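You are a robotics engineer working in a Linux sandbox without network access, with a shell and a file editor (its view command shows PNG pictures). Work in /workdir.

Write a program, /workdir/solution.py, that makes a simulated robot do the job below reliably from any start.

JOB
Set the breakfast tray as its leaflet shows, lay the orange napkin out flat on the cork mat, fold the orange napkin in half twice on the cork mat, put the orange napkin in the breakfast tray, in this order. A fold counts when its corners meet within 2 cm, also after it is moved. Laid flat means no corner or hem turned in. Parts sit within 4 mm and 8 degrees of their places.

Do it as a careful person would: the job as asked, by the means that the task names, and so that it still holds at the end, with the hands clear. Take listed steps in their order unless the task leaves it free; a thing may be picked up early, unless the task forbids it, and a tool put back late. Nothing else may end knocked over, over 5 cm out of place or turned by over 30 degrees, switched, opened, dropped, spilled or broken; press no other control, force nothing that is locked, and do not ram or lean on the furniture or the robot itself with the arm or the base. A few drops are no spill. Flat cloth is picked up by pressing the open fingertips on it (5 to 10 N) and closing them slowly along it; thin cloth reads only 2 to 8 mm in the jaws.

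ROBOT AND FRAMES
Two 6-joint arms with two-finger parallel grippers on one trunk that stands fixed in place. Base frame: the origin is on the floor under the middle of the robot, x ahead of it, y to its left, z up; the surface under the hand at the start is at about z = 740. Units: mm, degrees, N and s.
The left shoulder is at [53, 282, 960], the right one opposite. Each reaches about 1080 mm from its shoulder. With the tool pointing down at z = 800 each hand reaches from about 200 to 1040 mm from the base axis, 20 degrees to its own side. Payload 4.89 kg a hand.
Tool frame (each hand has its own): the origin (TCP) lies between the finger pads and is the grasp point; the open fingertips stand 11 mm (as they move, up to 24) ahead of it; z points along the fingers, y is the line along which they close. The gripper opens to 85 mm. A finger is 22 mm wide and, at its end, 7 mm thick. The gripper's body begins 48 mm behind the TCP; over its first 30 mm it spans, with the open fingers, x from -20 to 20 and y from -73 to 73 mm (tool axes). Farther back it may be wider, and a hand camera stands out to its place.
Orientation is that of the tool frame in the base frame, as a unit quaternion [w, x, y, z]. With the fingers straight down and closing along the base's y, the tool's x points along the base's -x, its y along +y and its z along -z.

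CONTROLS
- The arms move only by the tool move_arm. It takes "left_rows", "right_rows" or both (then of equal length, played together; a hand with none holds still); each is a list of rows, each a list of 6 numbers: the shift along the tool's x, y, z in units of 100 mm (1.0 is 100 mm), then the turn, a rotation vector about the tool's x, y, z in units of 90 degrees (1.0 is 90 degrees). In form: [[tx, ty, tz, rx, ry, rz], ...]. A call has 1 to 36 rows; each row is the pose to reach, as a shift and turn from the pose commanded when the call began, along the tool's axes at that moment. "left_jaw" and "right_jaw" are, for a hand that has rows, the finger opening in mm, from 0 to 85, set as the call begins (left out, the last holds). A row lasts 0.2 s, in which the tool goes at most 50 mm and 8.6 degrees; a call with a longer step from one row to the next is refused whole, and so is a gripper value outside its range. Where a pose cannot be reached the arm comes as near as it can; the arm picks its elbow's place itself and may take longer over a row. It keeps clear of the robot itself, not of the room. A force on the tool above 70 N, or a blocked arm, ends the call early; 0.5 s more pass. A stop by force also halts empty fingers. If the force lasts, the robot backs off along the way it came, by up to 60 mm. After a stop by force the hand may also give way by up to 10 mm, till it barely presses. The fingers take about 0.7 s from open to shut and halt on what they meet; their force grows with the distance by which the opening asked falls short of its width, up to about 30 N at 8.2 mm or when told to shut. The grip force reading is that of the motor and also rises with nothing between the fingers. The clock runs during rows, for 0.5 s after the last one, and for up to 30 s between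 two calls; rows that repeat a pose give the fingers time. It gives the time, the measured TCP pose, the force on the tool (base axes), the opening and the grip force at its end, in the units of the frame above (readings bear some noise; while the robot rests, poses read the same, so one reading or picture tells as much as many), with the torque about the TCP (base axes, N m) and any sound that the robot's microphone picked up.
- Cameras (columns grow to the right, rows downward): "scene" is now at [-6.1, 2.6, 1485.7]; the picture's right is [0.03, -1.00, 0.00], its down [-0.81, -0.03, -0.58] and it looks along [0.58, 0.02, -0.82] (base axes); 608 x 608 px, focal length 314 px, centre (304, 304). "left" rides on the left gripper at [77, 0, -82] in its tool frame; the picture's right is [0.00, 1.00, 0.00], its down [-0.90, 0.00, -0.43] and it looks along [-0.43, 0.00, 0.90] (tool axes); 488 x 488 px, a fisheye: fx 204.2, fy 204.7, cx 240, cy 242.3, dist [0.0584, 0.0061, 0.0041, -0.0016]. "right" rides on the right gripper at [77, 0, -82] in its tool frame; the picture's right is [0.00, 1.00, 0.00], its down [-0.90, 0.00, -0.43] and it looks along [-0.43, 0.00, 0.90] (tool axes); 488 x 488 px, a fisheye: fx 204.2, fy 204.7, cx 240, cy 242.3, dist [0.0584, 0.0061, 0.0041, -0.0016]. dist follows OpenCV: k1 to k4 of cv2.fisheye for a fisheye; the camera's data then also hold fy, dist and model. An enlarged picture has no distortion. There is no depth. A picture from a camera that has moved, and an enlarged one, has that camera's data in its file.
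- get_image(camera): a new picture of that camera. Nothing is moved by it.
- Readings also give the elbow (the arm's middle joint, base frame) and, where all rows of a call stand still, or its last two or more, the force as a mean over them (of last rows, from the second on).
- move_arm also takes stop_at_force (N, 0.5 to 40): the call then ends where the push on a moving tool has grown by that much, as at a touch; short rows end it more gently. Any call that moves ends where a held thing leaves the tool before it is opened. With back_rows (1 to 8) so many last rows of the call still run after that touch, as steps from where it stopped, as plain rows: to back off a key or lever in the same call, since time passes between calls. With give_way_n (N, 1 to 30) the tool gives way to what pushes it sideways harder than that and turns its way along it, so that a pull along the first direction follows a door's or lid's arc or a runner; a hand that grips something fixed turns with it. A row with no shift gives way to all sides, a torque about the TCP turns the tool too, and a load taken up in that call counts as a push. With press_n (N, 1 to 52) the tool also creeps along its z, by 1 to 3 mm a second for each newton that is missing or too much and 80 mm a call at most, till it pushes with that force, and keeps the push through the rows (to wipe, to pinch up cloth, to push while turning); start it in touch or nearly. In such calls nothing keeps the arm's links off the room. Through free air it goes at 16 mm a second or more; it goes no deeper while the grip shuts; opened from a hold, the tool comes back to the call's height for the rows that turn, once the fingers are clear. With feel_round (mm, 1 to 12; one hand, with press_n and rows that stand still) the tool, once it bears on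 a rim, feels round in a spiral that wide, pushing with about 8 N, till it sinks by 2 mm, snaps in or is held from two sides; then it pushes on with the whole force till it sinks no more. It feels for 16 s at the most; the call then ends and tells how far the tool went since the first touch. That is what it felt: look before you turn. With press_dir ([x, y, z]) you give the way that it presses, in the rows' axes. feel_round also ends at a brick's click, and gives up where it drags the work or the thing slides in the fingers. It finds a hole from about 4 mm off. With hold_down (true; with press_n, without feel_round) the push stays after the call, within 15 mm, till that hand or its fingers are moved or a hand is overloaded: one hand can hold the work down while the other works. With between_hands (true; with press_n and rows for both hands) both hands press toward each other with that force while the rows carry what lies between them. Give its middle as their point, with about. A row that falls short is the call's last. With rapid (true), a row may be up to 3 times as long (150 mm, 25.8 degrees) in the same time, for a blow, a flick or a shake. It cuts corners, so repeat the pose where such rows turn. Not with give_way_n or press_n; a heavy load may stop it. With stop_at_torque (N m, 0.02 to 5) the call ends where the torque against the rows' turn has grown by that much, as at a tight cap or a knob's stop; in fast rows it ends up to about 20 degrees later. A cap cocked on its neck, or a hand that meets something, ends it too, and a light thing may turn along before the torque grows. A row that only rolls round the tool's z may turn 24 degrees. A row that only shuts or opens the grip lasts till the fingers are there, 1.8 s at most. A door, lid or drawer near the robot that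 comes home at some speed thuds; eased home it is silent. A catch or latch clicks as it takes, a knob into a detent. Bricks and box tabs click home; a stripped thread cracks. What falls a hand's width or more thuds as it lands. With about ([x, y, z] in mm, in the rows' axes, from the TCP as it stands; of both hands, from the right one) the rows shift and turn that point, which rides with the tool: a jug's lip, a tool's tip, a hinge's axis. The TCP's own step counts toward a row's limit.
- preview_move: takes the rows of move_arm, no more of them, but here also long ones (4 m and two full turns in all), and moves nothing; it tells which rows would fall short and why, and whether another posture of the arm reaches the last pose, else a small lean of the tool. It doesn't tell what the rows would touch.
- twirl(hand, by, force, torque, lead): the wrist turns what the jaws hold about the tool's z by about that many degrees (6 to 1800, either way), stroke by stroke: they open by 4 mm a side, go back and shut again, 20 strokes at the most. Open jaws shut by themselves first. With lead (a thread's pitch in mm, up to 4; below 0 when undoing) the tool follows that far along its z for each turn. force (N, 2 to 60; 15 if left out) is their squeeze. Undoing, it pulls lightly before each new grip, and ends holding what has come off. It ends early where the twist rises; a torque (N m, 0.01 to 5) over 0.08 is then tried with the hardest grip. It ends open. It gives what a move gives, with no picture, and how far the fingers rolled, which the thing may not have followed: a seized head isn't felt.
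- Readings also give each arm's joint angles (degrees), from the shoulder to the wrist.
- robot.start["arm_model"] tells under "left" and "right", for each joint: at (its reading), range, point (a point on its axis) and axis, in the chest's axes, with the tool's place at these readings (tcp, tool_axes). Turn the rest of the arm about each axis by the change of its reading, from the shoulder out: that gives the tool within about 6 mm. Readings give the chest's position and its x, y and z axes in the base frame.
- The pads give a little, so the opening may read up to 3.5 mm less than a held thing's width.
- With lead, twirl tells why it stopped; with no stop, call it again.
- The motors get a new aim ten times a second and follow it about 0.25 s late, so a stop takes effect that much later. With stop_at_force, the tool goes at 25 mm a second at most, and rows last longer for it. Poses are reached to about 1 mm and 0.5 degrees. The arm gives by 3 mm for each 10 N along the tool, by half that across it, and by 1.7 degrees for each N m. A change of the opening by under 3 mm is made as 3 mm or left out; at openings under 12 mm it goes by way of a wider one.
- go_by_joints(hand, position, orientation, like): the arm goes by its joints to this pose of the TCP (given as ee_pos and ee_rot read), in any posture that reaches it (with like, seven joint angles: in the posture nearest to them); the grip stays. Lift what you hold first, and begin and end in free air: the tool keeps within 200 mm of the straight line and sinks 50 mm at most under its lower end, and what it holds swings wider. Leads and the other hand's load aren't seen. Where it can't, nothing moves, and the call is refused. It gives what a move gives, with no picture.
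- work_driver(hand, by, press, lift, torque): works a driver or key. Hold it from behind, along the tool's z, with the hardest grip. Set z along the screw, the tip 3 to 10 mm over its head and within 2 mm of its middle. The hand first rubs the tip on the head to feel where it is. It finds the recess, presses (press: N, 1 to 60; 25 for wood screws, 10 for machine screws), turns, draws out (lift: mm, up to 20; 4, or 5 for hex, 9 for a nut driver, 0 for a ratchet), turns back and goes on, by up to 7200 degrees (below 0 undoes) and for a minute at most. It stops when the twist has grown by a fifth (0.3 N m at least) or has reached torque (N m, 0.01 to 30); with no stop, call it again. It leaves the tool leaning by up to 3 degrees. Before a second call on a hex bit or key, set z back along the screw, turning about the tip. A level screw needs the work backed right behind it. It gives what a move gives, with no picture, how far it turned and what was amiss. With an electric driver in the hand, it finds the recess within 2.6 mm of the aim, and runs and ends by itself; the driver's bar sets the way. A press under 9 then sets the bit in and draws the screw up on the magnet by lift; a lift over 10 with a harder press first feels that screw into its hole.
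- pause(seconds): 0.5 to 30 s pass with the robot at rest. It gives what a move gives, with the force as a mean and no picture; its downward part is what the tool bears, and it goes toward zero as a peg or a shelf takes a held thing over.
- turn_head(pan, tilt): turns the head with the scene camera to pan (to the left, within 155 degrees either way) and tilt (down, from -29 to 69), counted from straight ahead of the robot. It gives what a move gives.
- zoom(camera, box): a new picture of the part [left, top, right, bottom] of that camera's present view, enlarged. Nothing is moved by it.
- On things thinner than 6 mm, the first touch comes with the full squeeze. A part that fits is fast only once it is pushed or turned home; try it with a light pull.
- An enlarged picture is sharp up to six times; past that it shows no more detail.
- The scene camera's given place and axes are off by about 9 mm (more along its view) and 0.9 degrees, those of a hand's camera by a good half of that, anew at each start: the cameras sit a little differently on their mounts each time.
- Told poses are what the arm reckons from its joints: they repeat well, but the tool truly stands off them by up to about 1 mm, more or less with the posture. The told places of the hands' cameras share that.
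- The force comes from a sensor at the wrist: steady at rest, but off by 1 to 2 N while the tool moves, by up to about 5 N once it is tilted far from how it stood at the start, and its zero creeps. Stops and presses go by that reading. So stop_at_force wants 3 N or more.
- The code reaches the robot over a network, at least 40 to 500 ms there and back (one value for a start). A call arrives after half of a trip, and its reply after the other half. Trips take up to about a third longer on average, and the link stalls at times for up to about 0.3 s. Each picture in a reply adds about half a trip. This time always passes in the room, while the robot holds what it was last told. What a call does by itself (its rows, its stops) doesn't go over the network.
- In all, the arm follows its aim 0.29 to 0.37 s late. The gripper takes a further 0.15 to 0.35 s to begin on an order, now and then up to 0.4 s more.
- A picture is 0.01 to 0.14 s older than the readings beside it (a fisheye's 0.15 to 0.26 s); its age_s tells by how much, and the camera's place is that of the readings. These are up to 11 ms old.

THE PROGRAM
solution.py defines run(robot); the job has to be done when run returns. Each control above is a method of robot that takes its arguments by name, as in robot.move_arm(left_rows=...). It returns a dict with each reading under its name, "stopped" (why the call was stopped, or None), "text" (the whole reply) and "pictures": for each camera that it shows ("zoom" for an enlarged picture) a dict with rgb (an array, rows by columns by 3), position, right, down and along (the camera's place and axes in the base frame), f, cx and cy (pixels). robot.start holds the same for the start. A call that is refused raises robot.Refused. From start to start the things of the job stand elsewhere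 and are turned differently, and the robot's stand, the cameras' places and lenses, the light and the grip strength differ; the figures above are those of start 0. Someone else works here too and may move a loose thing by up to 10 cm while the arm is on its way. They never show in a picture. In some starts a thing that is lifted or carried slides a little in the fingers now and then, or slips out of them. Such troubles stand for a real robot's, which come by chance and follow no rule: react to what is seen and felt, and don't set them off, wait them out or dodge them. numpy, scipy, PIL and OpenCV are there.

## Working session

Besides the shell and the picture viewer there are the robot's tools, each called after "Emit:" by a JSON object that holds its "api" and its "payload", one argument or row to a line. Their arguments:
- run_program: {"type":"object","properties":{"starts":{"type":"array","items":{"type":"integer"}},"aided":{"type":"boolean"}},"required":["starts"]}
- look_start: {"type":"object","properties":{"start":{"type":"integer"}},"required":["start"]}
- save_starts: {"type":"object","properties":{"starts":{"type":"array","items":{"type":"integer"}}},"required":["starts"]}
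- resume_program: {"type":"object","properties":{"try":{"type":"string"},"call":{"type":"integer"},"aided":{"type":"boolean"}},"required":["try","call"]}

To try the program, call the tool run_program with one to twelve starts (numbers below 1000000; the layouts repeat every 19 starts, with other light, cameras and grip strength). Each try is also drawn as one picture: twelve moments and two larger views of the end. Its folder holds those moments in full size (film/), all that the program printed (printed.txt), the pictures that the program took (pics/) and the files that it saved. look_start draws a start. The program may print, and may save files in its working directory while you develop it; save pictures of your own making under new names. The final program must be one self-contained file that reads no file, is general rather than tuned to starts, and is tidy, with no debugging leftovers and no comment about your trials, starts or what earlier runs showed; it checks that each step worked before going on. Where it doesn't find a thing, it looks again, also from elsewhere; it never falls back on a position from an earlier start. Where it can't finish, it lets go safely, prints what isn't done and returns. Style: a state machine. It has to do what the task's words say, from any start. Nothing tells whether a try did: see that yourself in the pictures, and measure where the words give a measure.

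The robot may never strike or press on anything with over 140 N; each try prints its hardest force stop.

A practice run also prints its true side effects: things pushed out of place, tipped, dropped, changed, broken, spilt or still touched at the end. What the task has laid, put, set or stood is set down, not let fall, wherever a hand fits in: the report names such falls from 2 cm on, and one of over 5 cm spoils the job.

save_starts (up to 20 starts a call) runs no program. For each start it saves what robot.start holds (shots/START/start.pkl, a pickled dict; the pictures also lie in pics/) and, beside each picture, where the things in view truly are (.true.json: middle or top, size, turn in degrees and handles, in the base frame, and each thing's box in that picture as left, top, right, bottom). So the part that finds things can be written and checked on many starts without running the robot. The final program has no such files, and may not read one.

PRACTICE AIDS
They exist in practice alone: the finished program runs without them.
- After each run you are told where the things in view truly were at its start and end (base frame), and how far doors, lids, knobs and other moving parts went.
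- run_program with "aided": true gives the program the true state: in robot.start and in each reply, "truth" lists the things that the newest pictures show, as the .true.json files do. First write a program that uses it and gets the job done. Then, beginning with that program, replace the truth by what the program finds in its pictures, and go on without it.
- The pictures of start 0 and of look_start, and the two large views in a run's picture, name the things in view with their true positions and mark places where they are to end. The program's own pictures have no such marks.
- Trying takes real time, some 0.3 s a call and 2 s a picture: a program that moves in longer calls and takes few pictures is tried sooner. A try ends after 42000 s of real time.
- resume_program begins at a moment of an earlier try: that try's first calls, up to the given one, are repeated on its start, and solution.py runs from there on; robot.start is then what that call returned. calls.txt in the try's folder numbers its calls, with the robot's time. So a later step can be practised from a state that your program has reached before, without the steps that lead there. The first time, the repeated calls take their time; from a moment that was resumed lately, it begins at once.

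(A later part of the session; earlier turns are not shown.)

```bash
cd /workdir && cat dev/p1_base.py dev/p2_see.py
```

```text
"""Sets the breakfast tray, then spreads, folds and serves the napkin.

Lengths are in mm, angles in degrees, and places in the robot's base frame.
"""
import itertools
from collections import Counter, namedtuple

import cv2
import numpy as np
from scipy.optimize import least_squares
from scipy.spatial.transform import Rotation

UP = np.array([0.0, 0.0, 1.0])
SIDE = {"left": 1, "right": -1}
OTHER = {"left": "right", "right": "left"}

TABLE_Z = 740.0
MAT_SIZE = (380.0, 380.0, 3.0)
TRAY_SIZE = (240.0, 330.0, 24.0)
MAT_Z = TABLE_Z + MAT_SIZE[2]
TRAY_FLOOR_Z = TABLE_Z + 6.0
TRAY_RIM_Z = TABLE_Z + TRAY_SIZE[2]
TABLE_FRONT = -225.0  # ahead of the mat's middle

Pose = namedtuple("Pose", "p R")
# tip: where the fingertips are; slant: how far the fingers point to the left of the heading `yaw`.
Hold = namedtuple("Hold", "tip yaw slant", defaults=(0.0,))


# ---------------------------------------------------------------- geometry

def vec(*values):
    return np.array(values, float)


def norm(v):
    return np.linalg.norm(v, axis=-1)


def unit(v):
    return v / np.maximum(norm(v), 1e-9)[..., None]


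def at_height(p, z):
    return vec(p[0], p[1], z)


def level(v):
    return at_height(v, 0.0)


def heading(angle):
    a = np.radians(angle)
    return np.stack([np.cos(a), np.sin(a), np.zeros_like(a)], -1)


def bearing(v):
    return np.degrees(np.arctan2(v[..., 1], v[..., 0]))


def wrap(angle, period=360.0):
    return (angle + period / 2) % period - period / 2


def spin(axis, angle):
    return Rotation.from_rotvec(unit(axis) * np.radians(angle)).as_matrix()


def tool_down(yaw, tilt=0.0):
    """Fingers down, or tilted toward the heading `yaw`; they close across it, with the camera behind."""
    return Rotation.from_euler("ZY", (yaw, 180.0 - tilt), degrees=True).as_matrix()


def circle(centre, radius, count=24):
    return centre + radius * heading(np.arange(count) * 360.0 / count)


class Slab:
    """A box that lies on the table; `ahead` and `left` are its own axes."""

    def __init__(self, size, x, y, yaw):
        self.size, self.place, self.yaw = size, vec(x, y, yaw), yaw
        self.centre = vec(x, y, TABLE_Z)
        self.ahead, self.left = heading(yaw), heading(yaw + 90.0)

    def point(self, ahead, left, z=TABLE_Z):
        return at_height(self.centre + ahead * self.ahead + left * self.left, z)

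    def local(self, points):
        return (points - self.centre) @ np.column_stack([self.ahead, self.left])

    def outside_by(self, points):
        return (np.abs(self.local(points)) - vec(*self.size[:2]) / 2).max(-1)

    def vertices(self):
        a, b, h = self.size
        return np.array([self.point(i * a / 2, j * b / 2, TABLE_Z + k * h)
                         for i in (-1, 1) for j in (-1, 1) for k in (0, 1)])


# ----------------------------------------------------------------- cameras

class View:
    """A picture with its camera; `error` (shift, turn) corrects the camera's told place."""

    def __init__(self, picture, error=(0.0,) * 6):
        self.picture, self.rgb = picture, picture["rgb"]
        told = np.column_stack([picture["right"], picture["down"], picture["along"]])
        self.position = picture["position"] + told @ error[:3]
        self.axes = told @ Rotation.from_rotvec(np.radians(error[3:])).as_matrix()
        self.focal = vec(picture["f"], picture.get("fy", picture["f"]))
        self.middle = vec(picture["cx"], picture["cy"])
        self.dist = picture.get("dist")

    def _bent(self, angle):
        return angle * np.polyval(np.r_[self.dist[::-1], 1.0], angle ** 2)

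    def project(self, points):
        q = (points - self.position) @ self.axes
        if self.dist is None:
            return self.middle + self.focal * q[..., :2] / np.maximum(q[..., 2:], 1.0)
        angle = np.arctan2(norm(q[..., :2]), q[..., 2])
        return self.middle + self.focal * unit(q[..., :2]) * self._bent(angle)[..., None]

    def slopes(self, pixels):
        q = (pixels - self.middle) / self.focal
        if self.dist is None:
            return q
        angles = np.linspace(0.0, 1.5, 300)
        return unit(q) * np.tan(np.interp(norm(q), self._bent(angles), angles))[..., None]

    def on_plane(self, pixels, z):
        rays = self.slopes(pixels) @ self.axes[:, :2].T + self.axes[:, 2]
        return self.position + rays * ((z - self.position[2]) / rays[..., 2:])

    def pixels_per_mm(self, z):
        """The scale, in the picture's middle, of things at this height."""
        return self.focal[0] * self.axes[2, 2] / (z - self.position[2])

    def holds(self, pixels, margin=2):
        return np.all((pixels >= margin) & (pixels < len(self.rgb) - margin), -1)

    def shows(self, points, margin=2):
        return self.holds(self.project(points), margin)

    def sample(self, image, points):
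        return sample(image, self.project(points))

    def zoom_box(self, points):
        """The square of this view whose enlargement frames the points most tightly."""
        size = len(self.rgb)
        wanted = self.slopes(np.clip(self.project(points), 1, size - 1))
        centres = np.arange(8, size, 6)
        x, y, half = (g.ravel() for g in np.meshgrid(centres, centres, np.arange(20, size // 2, 5)))
        fits = (np.minimum(x, y) >= half) & (np.maximum(x, y) + half <= size)
        boxes = np.column_stack([x - half, y - half, x + half, y + half])[fits]
        corners = self.slopes(boxes[:, [[0, 1], [2, 1], [0, 3], [2, 3]]])
        low, high = corners.min(1), corners.max(1)
        centre, span = (low + high) / 2, (high - low).max(1) / 2
        needed = np.maximum(wanted.max(0) - centre, centre - wanted.min(0)).max(1)
        return boxes[np.argmin(span + 20 * np.maximum(needed - span, 0))].tolist()


def sample(image, pixels):
    grid = np.float32(pixels if pixels.ndim == 3 else pixels[None])
    values = cv2.remap(image, grid[..., 0], grid[..., 1], cv2.INTER_LINEAR)
    return values if pixels.ndim == 3 else values[0]


class Plan:
    """A square grid on a level plane, to look at a picture from straight above."""

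    def __init__(self, centre, half, step=1.0):
        self.origin, self.step = centre - vec(half, half, 0), step
        cells = np.arange(int(2 * half / step) + 1)
        self.points = self.point(np.stack(np.meshgrid(cells, cells), -1))

    def point(self, cells):
        return self.origin + self.step * (np.asarray(cells, float) @ np.eye(2, 3))


# ----------------------------------------------------- colours and outlines

class Colours:
    """A picture's colours, with the cast of its grey surfaces taken out."""

    def __init__(self, rgb):
        image = cv2.GaussianBlur(np.float32(rgb), (0, 0), 0.8)
        high, low = image.max(-1), image.min(-1)
        grey = image[(high - low < 0.22 * high) & (high > 60) & (high < 245)]
        if len(grey) > 2000:
            image /= np.median(grey / grey.mean(1, keepdims=True), axis=0)
        self.hue, self.saturation, self.value = cv2.split(cv2.cvtColor(image, cv2.COLOR_RGB2HSV))
        self.image, self.light, self.warmth = image, image.mean(-1), image[..., 0] - image[..., 2]

    def mask(self, low_hue, high_hue, saturation):
        in_range = (self.hue - low_hue) % 360 < high_hue - low_hue
        return np.uint8(in_range & (self.saturation > saturation) & (self.value > 25))


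def disc(radius):
    return cv2.getStructuringElement(cv2.MORPH_ELLIPSE, (2 * int(radius) + 1,) * 2)


def outlines(mask):
    found, _ = cv2.findContours(mask, cv2.RETR_EXTERNAL, cv2.CHAIN_APPROX_NONE)
    return sorted(found, key=cv2.contourArea, reverse=True)


def match_edges(view, image, vertices, reach, spacing=3.0):
    """Finds where `image` falls off within `reach` of a convex body's outline, its shaded foot left out.

    Gives the outline points as weights on the vertices, their outward normals,
    the matching pixels, and the share of the outline that was matched.
    """
    pixels = view.project(vertices)
    hull = cv2.convexHull(np.float32(pixels), returnPoints=False).ravel()
    weights, normals = [], []
    for a, b in zip(hull, np.roll(hull, -1)):
        side = pixels[b] - pixels[a]
        count = int(np.clip(norm(side) / spacing, 1, 120))
        part = np.zeros((count, len(vertices)))
        part[:, b] = (np.arange(count) + 0.5) / count
        part[:, a] = 1 - part[:, b]
        normal = unit(vec(side[1], -side[0]))
        weights.append(part)
        normals.append(np.tile(normal * np.sign(normal @ (pixels[a] - pixels.mean(0))), (count, 1)))
    weights, normals = np.vstack(weights), np.vstack(normals)
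    start = view.project(weights @ vertices)
    reach = max(1.5, reach * view.pixels_per_mm(vertices[:, 2].max()))
    steps = np.arange(-reach - 1, reach + 1.1, 0.5)
    fall = -np.gradient(sample(image, start[:, None] + steps[:, None] * normals[:, None]), axis=1)
    best = np.argmax(fall[:, 1:-1], axis=1) + 1
    before, peak, after = (fall[np.arange(len(best)), best + k] for k in (-1, 0, 1))
    offset = steps[best] + 0.25 * (after - before) / np.maximum(2 * peak - before - after, 1e-6)
    found = start + offset[:, None] * normals
    heights = weights @ vertices[:, 2]
    clear = (heights > vertices[:, 2].max() - 4) | (heights > TABLE_Z + 20)
    good = clear & (peak > 1.5) & (peak >= np.maximum(before, after)) & view.holds(found, 4)
    return weights[good], normals[good], found[good], good.sum() / max(clear.sum(), 1)


def fit_outlines(model, start, spread, reaches):
    """Fits parameters so that the bodies of model(x) = [(view, image, vertices)] meet their edges.

    `spread` is how far each parameter is expected to stray from `start`.
    Gives the parameters and, for each body, the share of its outline that was seen.
    """
    x = start
    for reach in reaches:
        matches = [match_edges(*body, reach) for body in model(x)]

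        def residuals(y):
            gaps = [np.sum((view.project(weights @ vertices) - pixels) * normals, 1)
                    for (view, _, vertices), (weights, normals, pixels, _) in zip(model(y), matches)]
            gaps = np.concatenate(gaps)
            soft = max(0.5, reach / 2)
            return np.r_[gaps / (1 + (gaps / soft) ** 2) ** 0.4, 2.0 * (y - start) / spread]

        x = least_squares(residuals, x, x_scale=spread, max_nfev=12).x
    return x, [match_edges(*body, 0.7)[3] for body in model(x)]


# ------------------------------------------------------------ mat and tray

def find_slab(view, size, around, facing):
    """The wood- or cork-coloured rectangle of this size that the view shows, or None."""
    plan = Plan(at_height(around, TABLE_Z + size[2] / 2), 800, 3.0)
    mask = view.sample(Colours(view.rgb).mask(20, 50, 0.3), plan.points)
    mask = cv2.morphologyEx(cv2.morphologyEx(mask, cv2.MORPH_CLOSE, disc(1)), cv2.MORPH_OPEN, disc(11))
    best, least = None, 0.2
    for outline in outlines(mask):
        cell, sides, angle = cv2.minAreaRect(outline)
        if cv2.contourArea(outline) < 0.7 * sides[0] * sides[1]:
            continue
        yaw = facing + wrap(angle - facing, 90.0)
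        if abs(wrap(yaw - angle, 180.0)) > 45:
            sides = sides[::-1]
        misfit = np.abs(np.log(vec(*sides) * plan.step / size[:2])).max()
        if misfit < least:
            best, least = Slab(size, *plan.point(cell)[:2], yaw), misfit
    return best


def refine_slab(view, slab, reaches=(12, 4, 1.5)):
    """The slab fitted to its edges in the view, and the share of them that was seen."""
    warmth = Colours(view.rgb).warmth
    place, seen = fit_outlines(lambda x: [(view, warmth, Slab(slab.size, *x).vertices())],
                               slab.place, vec(30, 30, 8), reaches)
    return Slab(slab.size, *place), seen[0]


def calibrate(pictures, mat, tray):
    """Fits the cameras' mounting errors and both slabs to pictures [(camera, picture)].

    Gives the errors by camera, the mat, the tray, and how much of the worse seen outline was matched.
    """
    cameras = sorted({camera for camera, _ in pictures})
    warmths = [Colours(picture["rgb"]).warmth for _, picture in pictures]

    def unpack(x):
        return dict(zip(cameras, x[6:].reshape(-1, 6))), Slab(MAT_SIZE, *x[:3]), Slab(TRAY_SIZE, *x[3:6])

    def model(x):
        errors, *slabs = unpack(x)
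        views = [View(picture, errors[camera]) for camera, picture in pictures]
        return [(view, warmth, slab.vertices()) for view, warmth in zip(views, warmths) for slab in slabs]

    start = np.r_[mat.place, tray.place, np.zeros(6 * len(cameras))]
    spread = np.r_[(30, 30, 5) * 2, (5, 5, 7, 0.6, 0.6, 0.6) * len(cameras)]
    x, seen = fit_outlines(model, start, spread, (22, 14, 7, 3, 1.5, 1))
    return (*unpack(x), min(max(seen[0::2]), max(seen[1::2])))
```

```bash
cd /workdir && cat dev/p3_parts.py dev/p4_cloth.py
```

```text
# ------------------------------------------------------------------- parts

# tips: the fingertips' height over the part's foot; hole: its place along the rack;
# seat: the height of its foot over the tray's floor. The order is the leaflet's.
Part = namedtuple("Part", "name kind tips hole seat")
PARTS = (
    Part("egg cup", "cup", 26.0, 81.0, 0.0),
    Part("boiled egg", "egg", 23.0, 81.0, 24.0),
    Part("jam jar", "jar", 22.0, 23.0, 0.0),
    Part("salt pot", "pot", 25.0, -31.0, 0.0),
    Part("pepper pot", "pot", 25.0, -83.5, 0.0),
)
RACK_LINE = -119.5
RACK_DEPTH = 10.0

# mark: the height of the round feature by which a thing is found; hues: that feature's colour;
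# profile: (radius, height) along its body; pitch: how far its top points down when it lies on its side.
Shape = namedtuple("Shape", "radius height mark hues profile pitch")
EGG_PROFILE = [(20.4 * np.sin(a) * (1 + 0.09 * np.cos(a)), 27.0 * (1 - np.cos(a))) for a in np.linspace(0, np.pi, 21)]
SHAPES = {
    "cup": Shape(24.0, 46.0, 46.0, (195, 235, 0.35), ((21, 0), (21, 3), (8, 8), (8, 14), (20, 26), (24, 46)), -4),
    "egg": Shape(20.4, 54.0, 27.0, (19, 31.5, 0.25), EGG_PROFILE, 14),
    "jar": Shape(19.5, 45.0, 45.0, (43, 58, 0.3), ((19, 0), (19.5, 45)), 0),
    "pot": Shape(16.0, 56.0, 56.0, None, ((16, 0), (16, 50), (11, 56)), 0),
}
CAP_HOLES_RADIUS = 5.6

Thing = namedtuple("Thing", "kind foot")
# A thing on its side. match: how well it was seen, up to 1; way: the bearing toward its foot.
Fallen = namedtuple("Fallen", "match middle way")


def seat_of(part, tray):
    return tray.point(part.hole, RACK_LINE, TRAY_FLOOR_Z + part.seat)


def rack_of(tray):
    return Slab((226.0, 78.0, RACK_DEPTH), *tray.point(0, RACK_LINE)[:2], tray.yaw)


def feature_vertices(kind, foot):
    """The egg's shell, or the top rim of any other thing."""
    shape = SHAPES[kind]
    rim = [(shape.radius, shape.height), (shape.radius, shape.height - (7 if kind == "jar" else 1))]
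    profile = shape.profile if kind == "egg" else rim
    return np.vstack([circle(foot + z * UP, radius, 36) for radius, z in profile])


def band_kernel(inner, outer, step):
    cells = np.arange(-int(outer / step), int(outer / step) + 1) * step
    radius = np.hypot(*np.meshgrid(cells, cells))
    band = np.float32((radius >= inner) & (radius <= outer))
    return band / band.sum()


def band_mean(image, inner, outer, step):
    return cv2.filter2D(np.float32(image), -1, band_kernel(inner, outer, step))


def peaks(score, plan, least, count):
    """The best few places of a score map, at least 25 mm apart."""
    score = score.copy()
    for _ in range(count):
        _, best, _, cell = cv2.minMaxLoc(score)
        if best < least:
            return
        yield plan.point(cell)
        cv2.circle(score, cell, int(25 / plan.step), 0, -1)


def feature_image(colours, kind):
    """A picture in which this kind of thing is lighter than the table and the tray."""
    red, green, blue = cv2.split(colours.image)
    if kind == "egg":
        return cv2.GaussianBlur(3 * red - 4.5 * green + 1.5 * blue, (0, 0), 1.0)
    return green - blue if kind == "jar" else blue - red


def fit_coloured(view, colours, kind, foot):
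    """The exact foot of a cup, egg or jar that stands at about this place, or None."""
    image, nearer = feature_image(colours, kind), unit(view.position - foot - SHAPES[kind].mark * UP)
    x, seen = fit_outlines(lambda x: [(view, image, feature_vertices(kind, foot + level(x) + x[2] * nearer))],
                           np.zeros(3), vec(10, 10, 3), (5, 2, 0.7))
    return foot + level(x) if seen[0] > 0.6 and abs(x[2]) < 22 else None


def blobs(view, colours, shape, around, half):
    """The feet, on the level of `around`, of round patches with the shape's size and colour."""
    plan = Plan(around + shape.mark * UP, half, 2.0)
    mask = view.sample(colours.mask(*shape.hues), plan.points)
    score = (band_mean(mask, 0, 0.9 * shape.radius, plan.step)
             - band_mean(mask, 1.25 * shape.radius, 1.7 * shape.radius, plan.step))
    return [at_height(place, around[2]) for place in peaks(score, plan, 0.55, 3)]


def find_coloured(view, colours, kind, around, half):
    """The foot of the cup, egg or jar that stands on the level of `around`, or None."""
    feet = (fit_coloured(view, colours, kind, foot) for foot in blobs(view, colours, SHAPES[kind], around, half))
    return next((foot for foot in feet if foot is not None), None)


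def lying_rings(shape, profile, middle, way):
    rings = np.array([circle((z - shape.height / 2) * UP, radius) for radius, z in profile])
    return middle + rings @ spin(heading(90), 90 + shape.pitch) @ spin(UP, -way)


def silhouette(view, shape, middle, way, count=60):
    """The outline of a lying thing as seen on its middle's level: offsets from the middle, and their normals."""
    seen = view.on_plane(view.project(lying_rings(shape, shape.profile, middle, way)), middle[2]) - middle
    mask = np.zeros((501, 501), np.uint8)
    for pair in zip(seen, seen[1:]):
        cv2.fillConvexPoly(mask, cv2.convexHull(np.int32(np.round(5 * np.vstack(pair)[:, :2] + 250))), 1)
    outline = outlines(mask)[0][:, 0] / 5 - 50
    marks = np.arange(count) * len(outline) // count
    return outline[marks], bearing(outline[(marks + 8) % len(outline)] - outline[marks - 8]) + 90


def find_fallen(view, kind, around, half, step=1.0):
    """Matches for a thing on its side, by outline and colour: the best of each 50 mm square and way, best first."""
    shape, colours = SHAPES[kind], Colours(view.rgb)
    plan, block, margin = Plan(around + shape.radius * UP, half + 52, step), int(25 / step), int(76 / step)
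    slopes = np.stack(np.gradient(np.log(view.sample(colours.image, plan.points) + 20), axis=(1, 0)), -1)
    steep = [norm(slopes @ heading(turn)[:2]) for turn in range(0, 180, 15)]
    edges = [cv2.blur(cv2.dilate(np.clip((steep[k] - steep[k - 6]) / 0.04, 0, 1), disc(1)), (2, 2)) for k in range(12)]
    coloured = colours.mask(*shape.hues) if shape.hues else np.ones(colours.hue.shape, np.uint8)

    def match(cell, way):
        offsets, normals = silhouette(view, shape, plan.point(cell), way)
        score = np.mean([edges[int(round(normal / 15)) % 12][y:y + 2 * block + 1, x:x + 2 * block + 1]
                         for (x, y), normal in zip(np.int32(np.round(offsets / step + cell - block)), normals)], axis=0)
        _, best, _, shift = cv2.minMaxLoc(score)
        middle = plan.point(cell + np.subtract(shift, block))
        mark = lying_rings(shape, [(shape.radius, shape.mark - 3)], middle, way)[0]
        return Fallen(best * (0.7 + 0.3 * view.sample(coloured, mark[mark[:, 2] > middle[2] + 10]).mean()), middle, way)

    cells = np.linspace(margin, len(plan.points) - margin, -(-half // 25)).astype(int)
    matches = [match(vec(x, y), way) for x in cells for y in cells for way in range(0, 360, int(10 * step))]
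    return sorted(matches, key=lambda fallen: -fallen.match)


def fit_egg(views, middle, way, pitch):
    """The egg's middle, the bearing toward its foot, and its pitch, from its outlines in views from two sides."""
    images = [feature_image(Colours(view.rgb), "egg") for view in views]
    shell = lying_rings(SHAPES["egg"]._replace(pitch=pitch), EGG_PROFILE, np.zeros(3), way).reshape(-1, 3)

    def placed(x):
        return middle + x[:3] + Rotation.from_rotvec(x[3:]).apply(shell)

    x, _ = fit_outlines(lambda x: [(view, image, placed(x)) for view, image in zip(views, images)],
                        np.zeros(6), vec(3, 3, 3, 0.3, 0.3, 0.3), (4, 2, 1, 0.7))
    foot, *_, top = placed(x)
    return middle + x[:3], bearing(foot - top), np.degrees(np.arcsin(unit(foot - top)[2]))


def find_pots(view, colours, around, half):
    """The feet of the pots on the level of `around`, known by the six holes in their caps."""
    shade, rim = -np.log(colours.light + 30), circle(np.zeros(3), CAP_HOLES_RADIUS, 48)
    plan = Plan(around + SHAPES["pot"].mark * UP, half, 0.6)
    top = view.sample(shade, plan.points)

    def hole_depths(rings):
        rings = np.reshape(rings, (6, 8, *np.shape(rings[0])))
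        return rings - np.roll(rings, 4, axis=1)

    shifts = np.int32(np.round(-rim[:, :2] / plan.step))
    score = hole_depths([np.roll(top, shift, axis=(1, 0)) for shift in shifts]).min(0).max(0)
    feet = []
    for place in peaks(score, plan, 0.06, 6):
        centres = Plan(place, 1.0, 0.1).points.reshape(-1, 3)
        holes = hole_depths(view.sample(shade, rim[:, None] + centres))
        phase, centre = np.unravel_index(np.argmax(holes.mean(0)), holes.shape[1:])
        depths = holes[:, phase, centre]
        if depths.min() > max(0.075, 0.55 * depths.mean()):
            feet.append(at_height(centres[centre], around[2]))
    return feet[:2]


def find_things(view, around, half, kinds=tuple(SHAPES)):
    """The things that stand upright on the level of `around`, within `half` of it."""
    colours = Colours(view.rgb)
    things = []
    for kind in kinds:
        feet = (find_pots(view, colours, around, half) if kind == "pot"
                else [find_coloured(view, colours, kind, around, half)])
        things += [Thing(kind, foot) for foot in feet if foot is not None]
    return things


def nearest(things, kind, place, within):
    """The foot of the thing of this kind that is nearest to `place`, or None."""
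    feet = [thing.foot for thing in things if thing.kind == kind and norm(level(thing.foot - place)) < within]
    return min(feet, key=lambda foot: norm(foot - place), default=None)


def stands_at(view, kind, place):
    colours = Colours(view.rgb)
    feet = find_pots(view, colours, place, 30) if kind == "pot" else [fit_coloured(view, colours, kind, place)]
    return any(foot is not None and norm(foot - place) < 3.5 for foot in feet)


def triangulate(sightings):
    """The point nearest to the rays [(view, a point on the ray)]."""
    rays = [unit(point - view.position) for view, point in sightings]
    across = [np.eye(3) - np.outer(ray, ray) for ray in rays]
    return np.linalg.solve(sum(across), sum(a @ point for a, (_, point) in zip(across, sightings)))


def paleness(view, foot):
    """How light the side of a pot looks beside the table around it."""
    light = Colours(view.rgb).light
    facing = bearing(view.position - foot)
    wall = [foot + SHAPES["pot"].radius * heading(facing + turn) + z * UP
            for turn in range(-30, 31, 10) for z in range(8, 33, 4)]
    table = np.percentile(view.sample(light, circle(foot, 45)), 65)
    return float(np.median(view.sample(light, np.array(wall))) / table)


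def room(points, things):
    """The least gap between the points and the things, seen from above."""
    return min((norm((points - thing.foot)[:, :2]).min() - SHAPES[thing.kind].radius for thing in things), default=99)


def finger_room(foot, yaw, opening, others, tray):
    """The least gap between the open fingers around `foot` and the other things or the tray's rim."""
    marks = np.array([foot + a * heading(yaw) + side * (opening / 2 + b) * heading(yaw + 90.0)
                      for a in (-11, 0, 11) for b in (0, 13) for side in (-1, 1)])
    return min(room(marks, others), np.abs(tray.outside_by(marks) + 4).min() + 2)



# ------------------------------------------------------------------ napkin

NAPKIN_SIDE = 292.0

# inward: the bearing that halves the corner's angle; index: its place on the outline.
Corner = namedtuple("Corner", "tip inward angle index", defaults=(180.0, 0))


class Cloth:
    """The napkin's outline on the mat's level, as points 1 mm apart that run anticlockwise."""

    def __init__(self, outline):
        closed = np.vstack([outline, outline[:1]])
        if cv2.contourArea(np.float32(outline[:, :2]), oriented=True) < 0:
            closed = closed[::-1]
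        along = np.r_[0, np.cumsum(norm(np.diff(closed, axis=0)))]
        self.outline = np.column_stack([np.interp(np.arange(along[-1]), along, c) for c in closed.T])
        flat = np.float32(self.outline[:, :2])
        moments = cv2.moments(flat)
        self.area = moments["m00"]
        self.centre = vec(moments["m10"] / self.area, moments["m01"] / self.area, outline[0, 2])

    def stretch(self, index, first, last):
        return self.outline[(index + np.linspace(first, last, abs(last - first) + 1).astype(int)) % len(self.outline)]

    def bends(self, span=24):
        """The inner angle at each point of the outline."""
        before, after = (np.roll(self.outline, k, axis=0) - self.outline for k in (span, -span))
        return (bearing(before) - bearing(after)) % 360

    def corner(self, index):
        tip = self.outline[index]
        sides = [unit(self.stretch(index, 22 * k, 40 * k).mean(0) - self.stretch(index, 4 * k, 22 * k).mean(0))
                 for k in (-1, 1)]
        inward = unit(np.cross(UP, sides[1] - sides[0]))
        near = self.stretch(index, -10, 10)
        tip = tip + inward * ((near - tip) @ inward).min()
        return Corner(tip, bearing(inward), abs(wrap(bearing(sides[0]) - bearing(sides[1]))), index)

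    def corners(self, widest=125):
        bends = self.bends()
        sharpest = np.min([np.roll(bends, k) for k in range(-18, 19)], axis=0)
        return [self.corner(index) for index in np.flatnonzero((bends == sharpest) & (bends < widest))]

    def farthest_corner(self, direction):
        """The corner that stands out most that way; sharp ones count as farther."""
        return self.corner(int(np.argmax(self.outline @ direction - 0.4 * np.maximum(self.bends(), 95))))

    def along_from(self, corner, distance):
        """The point of the outline that far on from a corner."""
        index = (corner.index + int(distance)) % len(self.outline)
        first, *_, last = near = self.stretch(index, -25, 25)
        return Corner(near[10:-10].mean(0), bearing(last - first) + 90, self.bends(32)[index], index)

    def sides_by_hem(self, facing, depth):
        """Both sides' points at a depth from a whole, straight hem that faces roughly that way; or None."""
        turns = facing + np.arange(-60, 61)
        reach = heading(turns) @ self.outline.T
        depths = reach.max(1, keepdims=True) - reach
        best = np.argmax(np.maximum(14 - depths, 0).sum(1))
        hem = depths[best][depths[best] < 14]
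        near = depths[best] - np.median(hem) < depth
        ends = [self.along_from(self.corner(index), 0) for index in np.flatnonzero(near != np.roll(near, 1))]
        if len(hem) < 0.65 * NAPKIN_SIDE or len(ends) != 2:
            return None
        square = all(abs(wrap(end.inward - turns[best] - 90, 180.0)) < 22 for end in ends)
        return ends if square and -32 < norm(ends[0].tip - ends[1].tip) - NAPKIN_SIDE < 22 else None

    def frame(self):
        """The corners, in turn, where the straight parts of a four-sided outline would meet."""
        yaw = cv2.minAreaRect(np.float32(self.outline[:, :2]))[2]
        marks = sorted(int(np.argmax(self.outline @ heading(yaw + turn))) for turn in (45, 135, 225, 315))
        lines = []
        for mark, length in zip(marks, np.diff(marks, append=marks[0] + len(self.outline))):
            side = self.stretch(mark, int(0.12 * length), int(0.88 * length) + 2)
            dx, dy, x, y = cv2.fitLine(np.float32(side[:, :2]), cv2.DIST_L1, 0, 0.01, 0.01).ravel()
            lines.append(vec(-dy, dx, dy * x - dx * y))
        crossings = np.cross(np.roll(lines, 1, axis=0), lines)
        return np.array([at_height(p / (p[2] or 1e-9), self.centre[2]) for p in crossings])

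    def gap_to(self, point):
        return norm(self.outline - point).min()

    def measures(self, short, long, bluntness):
        """Whether the outline is a rectangle with sides in these ranges and no corner cut off by more."""
        frame = self.frame()
        lengths = np.sort(norm(frame - np.roll(frame, 1, axis=0)))
        return (short[0] < lengths[0] and lengths[1] < short[1] and long[0] < lengths[2] and lengths[3] < long[1]
                and abs(norm(frame[0] - frame[2]) - norm(frame[1] - frame[3])) < 20
                and max(map(self.gap_to, frame)) < bluntness
                and self.area > 0.96 * cv2.contourArea(np.float32(frame[:, :2])))

    def edge_near(self, point, inward):
        """The point, shifted along the bearing `inward` onto the outline."""
        nearby = self.outline[np.argsort(norm(self.outline - point))[:40]].mean(0)
        return Corner(point + (nearby - point) @ heading(inward) * heading(inward), inward)

    def middles(self):
        """The middles of the four sides, in turn."""
        tips = [self.outline[np.argmax(self.outline @ (corner - self.centre))] for corner in self.frame()]
        return [self.edge_near((first + last) / 2, bearing(last - first) + 90)
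                for first, last in zip(tips, np.roll(tips, -1, axis=0))]

    def side_facing(self, direction):
        return max(self.middles(), key=lambda middle: middle.tip @ direction)

    def corner_facing(self, direction):
        return max(self.frame(), key=lambda corner: corner @ direction)


def find_cloth(view, around, half):
    """The largest orange patch within `half` of a place, or None."""
    plan = Plan(around, half, half / 500)
    mask = view.sample(255 * Colours(view.rgb).mask(-5, 24.5, 0.28), plan.points) > 127
    mask = cv2.morphologyEx(np.uint8(mask), cv2.MORPH_CLOSE, disc(2))
    found = outlines(cv2.morphologyEx(mask, cv2.MORPH_OPEN, disc(2)))
    if not found or cv2.contourArea(found[0]) * plan.step ** 2 < 400:
        return None
    return Cloth(plan.point(found[0][::4, 0]))
```

```bash
cd /workdir && cat dev/p5_body.py dev/p9_main.py
```

```text
# ------------------------------------------------------------------- robot

ROW_SECONDS = 0.2
ROW_TURN = 8.0
CALL_ROWS = 36
TRAVEL_SPEED = 230.0
JOINT_RANGE = vec((-165, 165), (-90, 107), (16, 152), (-60, 268), (25, 155), (-170, 170))


def shoulder(hand):
    return vec(60.0, 420.0 * SIDE[hand], 960.0)


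def tip_length(opening):
    """How far the fingertips stand ahead of the TCP."""
    return np.sqrt(57.15 ** 2 - (opening / 2 - 5.8) ** 2) - 32.8


def wrist_of(hand, pose):
    """The heading of the arm's plane, the last link's direction, and the joint where that link begins."""
    offset, knuckle, tool = 134.0, 100.0, 242.0
    wrist = pose.p - tool * pose.R[:, 2] - shoulder(hand)
    swing = bearing(wrist) + SIDE[hand] * np.degrees(np.arcsin(offset / max(norm(wrist[:2]), offset)))
    link = unit(np.cross(pose.R[:, 2], heading(swing + 90.0)))
    return swing, link, wrist - knuckle * link


def joint_angles(hand, pose):
    """The arm's angles for a pose with the elbow up, or None beyond its reach."""
    upper, fore = 425.0, 392.0
    x, z = pose.R[:, 0], pose.R[:, 2]
    swing, link, joint = wrist_of(hand, pose)
    out, hinge = heading(swing), heading(swing + 90.0)
    bend = ((joint @ out) ** 2 + joint[2] ** 2 - upper ** 2 - fore ** 2) / (2 * upper * fore)
    if abs(bend) > 1:
        return None
    elbow = np.arccos(bend)
    lift = np.arctan2(joint @ out, joint[2]) - np.arctan2(fore * np.sin(elbow), upper + fore * bend)
    pitch = lift + elbow + np.arctan2(link[2], link @ out)
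    roll = SIDE[hand] * np.arctan2(np.cross(link, x) @ z, -link @ x)
    return np.r_[-SIDE[hand] * swing, np.degrees([lift, elbow, pitch, np.arccos(z @ hinge), roll])]


def reaches(hand, pose):
    angles = joint_angles(hand, pose)
    return angles is not None and bool(np.all((angles > JOINT_RANGE[:, 0]) & (angles < JOINT_RANGE[:, 1])))


def clear_of_trunk(hand, pose):
    """Whether the wrist keeps off the robot's chest and shoulders, and its first joint off the waist."""
    wrist = level(pose.p - 242.0 * pose.R[:, 2])
    ahead, _, higher = np.maximum(shoulder(hand) + wrist_of(hand, pose)[2] - vec(161, 0, 800), 0)
    return (wrist[0] > 197 and all(norm(wrist - vec(53, 282 * side, 0)) > 225 for side in SIDE.values())
            and np.hypot(ahead, higher) > 66)


def within_reach(hand, pose):
    """The pose, shifted toward a comfortable distance from the shoulder as far as needed."""
    easy = at_height(shoulder(hand) + 550 * unit(level(pose.p - shoulder(hand))), pose.p[2])
    shifted = (Pose(pose.p + share * (easy - pose.p), pose.R) for share in np.linspace(0, 1, 60))
    return next((option for option in shifted if reaches(hand, option)), pose)


def strain(hand, tip):
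    """How far a place for the fingertips lies outside the hand's easy reach."""
    arm = tip + 250 * UP - shoulder(hand)
    return max(0.0, norm(arm) - 860, 340 - norm(level(arm)))


def leaning(hand, hold, opening=0.0, level_tips=False):
    """The most upright pose that brings the fingertips to `hold`."""
    outward = bearing(hold.tip - shoulder(hand))
    yaw = np.clip(hold.yaw, *(outward + 10 * SIDE[hand] + vec(-158, 158)))
    if level_tips:
        outward += wrap(yaw - outward, 180.0)
    wanted = spin(heading(yaw), hold.slant) @ tool_down(yaw)
    leans = range(0, 76, 2) if norm(level(hold.tip - shoulder(hand))) > 550 else sorted(range(-34, 76, 2), key=abs)
    turns = (spin(heading(outward - 90), lean) @ wanted for lean in leans)
    poses = [Pose(hold.tip - tip_length(opening) * R[:, 2], R) for R in turns]
    return next((pose for pose in poses if reaches(hand, pose)), None) or within_reach(hand, poses[21])


def above(pose, height):
    return Pose(pose.p + height * UP, pose.R)


def between(a, b, share):
    turn = Rotation.from_matrix(a.R.T @ b.R).as_rotvec()
    return Pose(a.p + share * (b.p - a.p), a.R @ Rotation.from_rotvec(share * turn).as_matrix())


def turn_between(a, b):
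    return np.degrees(Rotation.from_matrix(a.R.T @ b.R).magnitude())


def yaw_of(pose):
    return bearing(pose.R[:, 1]) - 90.0


class Body:
    """The robot's arms and cameras, in base-frame poses."""

    def __init__(self, robot):
        self.robot, self.readings = robot, robot.start
        self.errors = {camera: np.zeros(6) for camera in ("scene", *SIDE)}
        self.full_views = {}

    def pose(self, hand):
        w, x, y, z = self.readings[hand + "_ee_rot"]
        return Pose(vec(*self.readings[hand + "_ee_pos"]), Rotation.from_quat([x, y, z, w]).as_matrix())

    def opening(self, hand):
        return self.readings[hand + "_opening"]

    def force(self, hand):
        return vec(*self.readings[hand + "_ft_force"])

    def felt_slip(self):
        return "left the tool" in (self.readings["stopped"] or "")

    def fingertips(self, hand):
        pose = self.pose(hand)
        return pose.p + tip_length(self.opening(hand)) * pose.R[:, 2]

    def shifted(self, hand, shift):
        pose = self.pose(hand)
        return Pose(pose.p + shift, pose.R)

    def raised(self, hand, z):
        return within_reach(hand, self.shifted(hand, max(z - self.pose(hand).p[2], 0) * UP))

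    def _call(self, rows, jaws, **options):
        for hand in rows:
            options[hand + "_rows"] = np.asarray(rows[hand]).tolist()
            if jaws is not None:
                options[hand + "_jaw"] = float(jaws)
        self.readings = self.robot.move_arm(**options)
        return self.readings["stopped"] is None

    def nudge(self, shifts, rows=1, jaws=None, **options):
        """Shifts hands by {hand: vector} from where they were last told to be."""
        ends = {hand: np.r_[shift @ self.pose(hand).R / 100, 0, 0, 0] for hand, shift in shifts.items()}
        return self._call({hand: np.linspace(0, end, rows + 1)[1:] for hand, end in ends.items()}, jaws, **options)

    def stay(self, hands, rows=1, jaws=None, **options):
        return self.nudge(dict.fromkeys(hands, np.zeros(3)), rows, jaws, **options)

    def move(self, paths, speed=TRAVEL_SPEED, jaws=None, settle=0, **options):
        """Takes hands through {hand: [poses]} in step with each other; tells whether they arrived."""
        steps = [{hand: self.pose(hand) for hand in paths}]
        for k in range(max(map(len, paths.values()))):
            legs = {hand: (steps[-1][hand], path[min(k, len(path) - 1)]) for hand, path in paths.items()}
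            count = max(max(norm(b.p - a.p) / (speed * ROW_SECONDS), turn_between(a, b) / ROW_TURN)
                        for a, b in legs.values())
            steps += [{hand: between(*leg, share) for hand, leg in legs.items()}
                      for share in np.linspace(0, 1, int(count) + 2)[1:]]
        steps = steps[1:] + steps[-1:] * settle
        while steps:
            rows = {hand: self._rows(hand, [step[hand] for step in steps[:CALL_ROWS]]) for hand in paths}
            count = min(map(len, rows.values()))
            if not self._call({hand: rows[hand][:count] for hand in paths}, jaws, **options):
                return False
            if any(norm(self.pose(hand).p - aim.p) > 12 for hand, aim in steps[count - 1].items()):
                return False
            steps, jaws = steps[count - 1:] if count < len(steps) else [], None
        return True

    def _rows(self, hand, poses):
        """The poses as rows, up to where their turn nears half a revolution."""
        now = self.pose(hand)
        rows = (np.r_[(pose.p - now.p) @ now.R / 100, Rotation.from_matrix(now.R.T @ pose.R).as_rotvec() * 2 / np.pi]
                for pose in poses)
        return list(itertools.takewhile(lambda row: norm(row[3:]) < 1.9, rows))

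    def route(self, hand, goal, height):
        """A way to `goal` that stays above `height` and turns the wrist through its middle."""
        start = self.raised(hand, height)
        over = within_reach(hand, Pose(at_height(goal.p, max(height, goal.p[2])), goal.R))
        middle = (start.p + over.p) / 2
        outward = bearing(middle - shoulder(hand)) + 12 * SIDE[hand]
        yaws = [wrap(yaw_of(pose) - outward) for pose in (start, over)]
        halfway = (Pose(middle, tool_down(outward + np.mean(yaws))) if abs(yaws[0] - yaws[1]) > 150
                   else between(start, over, 0.5))
        return [start, within_reach(hand, halfway), over, goal]

    def travel(self, goals, height, **options):
        return self.move({hand: self.route(hand, goal, height) for hand, goal in goals.items()}, **options)

    def turn_head(self, pan, tilt):
        self.readings = self.robot.turn_head(pan=float(pan), tilt=float(tilt))
        self.full_views.pop("scene", None)

    def look(self, camera):
        picture = self.robot.get_image(camera=camera)["pictures"][camera]
        self.full_views[camera] = picture, self.pose(camera) if camera in SIDE else None
        return View(picture, self.errors[camera])

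    def zoom(self, camera, points):
        """An enlarged view that frames the points."""
        if camera not in self.full_views:
            self.look(camera)
        picture, then = self.full_views[camera]
        if then is not None:
            now = self.pose(camera)
            points = then.p + (points - now.p) @ now.R @ then.R.T
        box = View(picture, self.errors[camera]).zoom_box(points)
        return View(self.robot.zoom(camera=camera, box=box)["pictures"]["zoom"], self.errors[camera])


def camera_over(hand, point, yaw):
    """The pose, at the point's height, that puts the hand's camera straight above the point."""
    return within_reach(hand, Pose(point + 77.0 * heading(yaw), tool_down(yaw)))




def run(robot):
    job = NapkinServing(Body(robot))
    state = job.find_mat
    try:
        while state:
            state = state()
    except (Stuck, robot.Refused) as trouble:
        print(f"Stopped: {trouble}. Not done: {', '.join(STEPS[job.steps_done:])}.")
    job.stand_clear()
```

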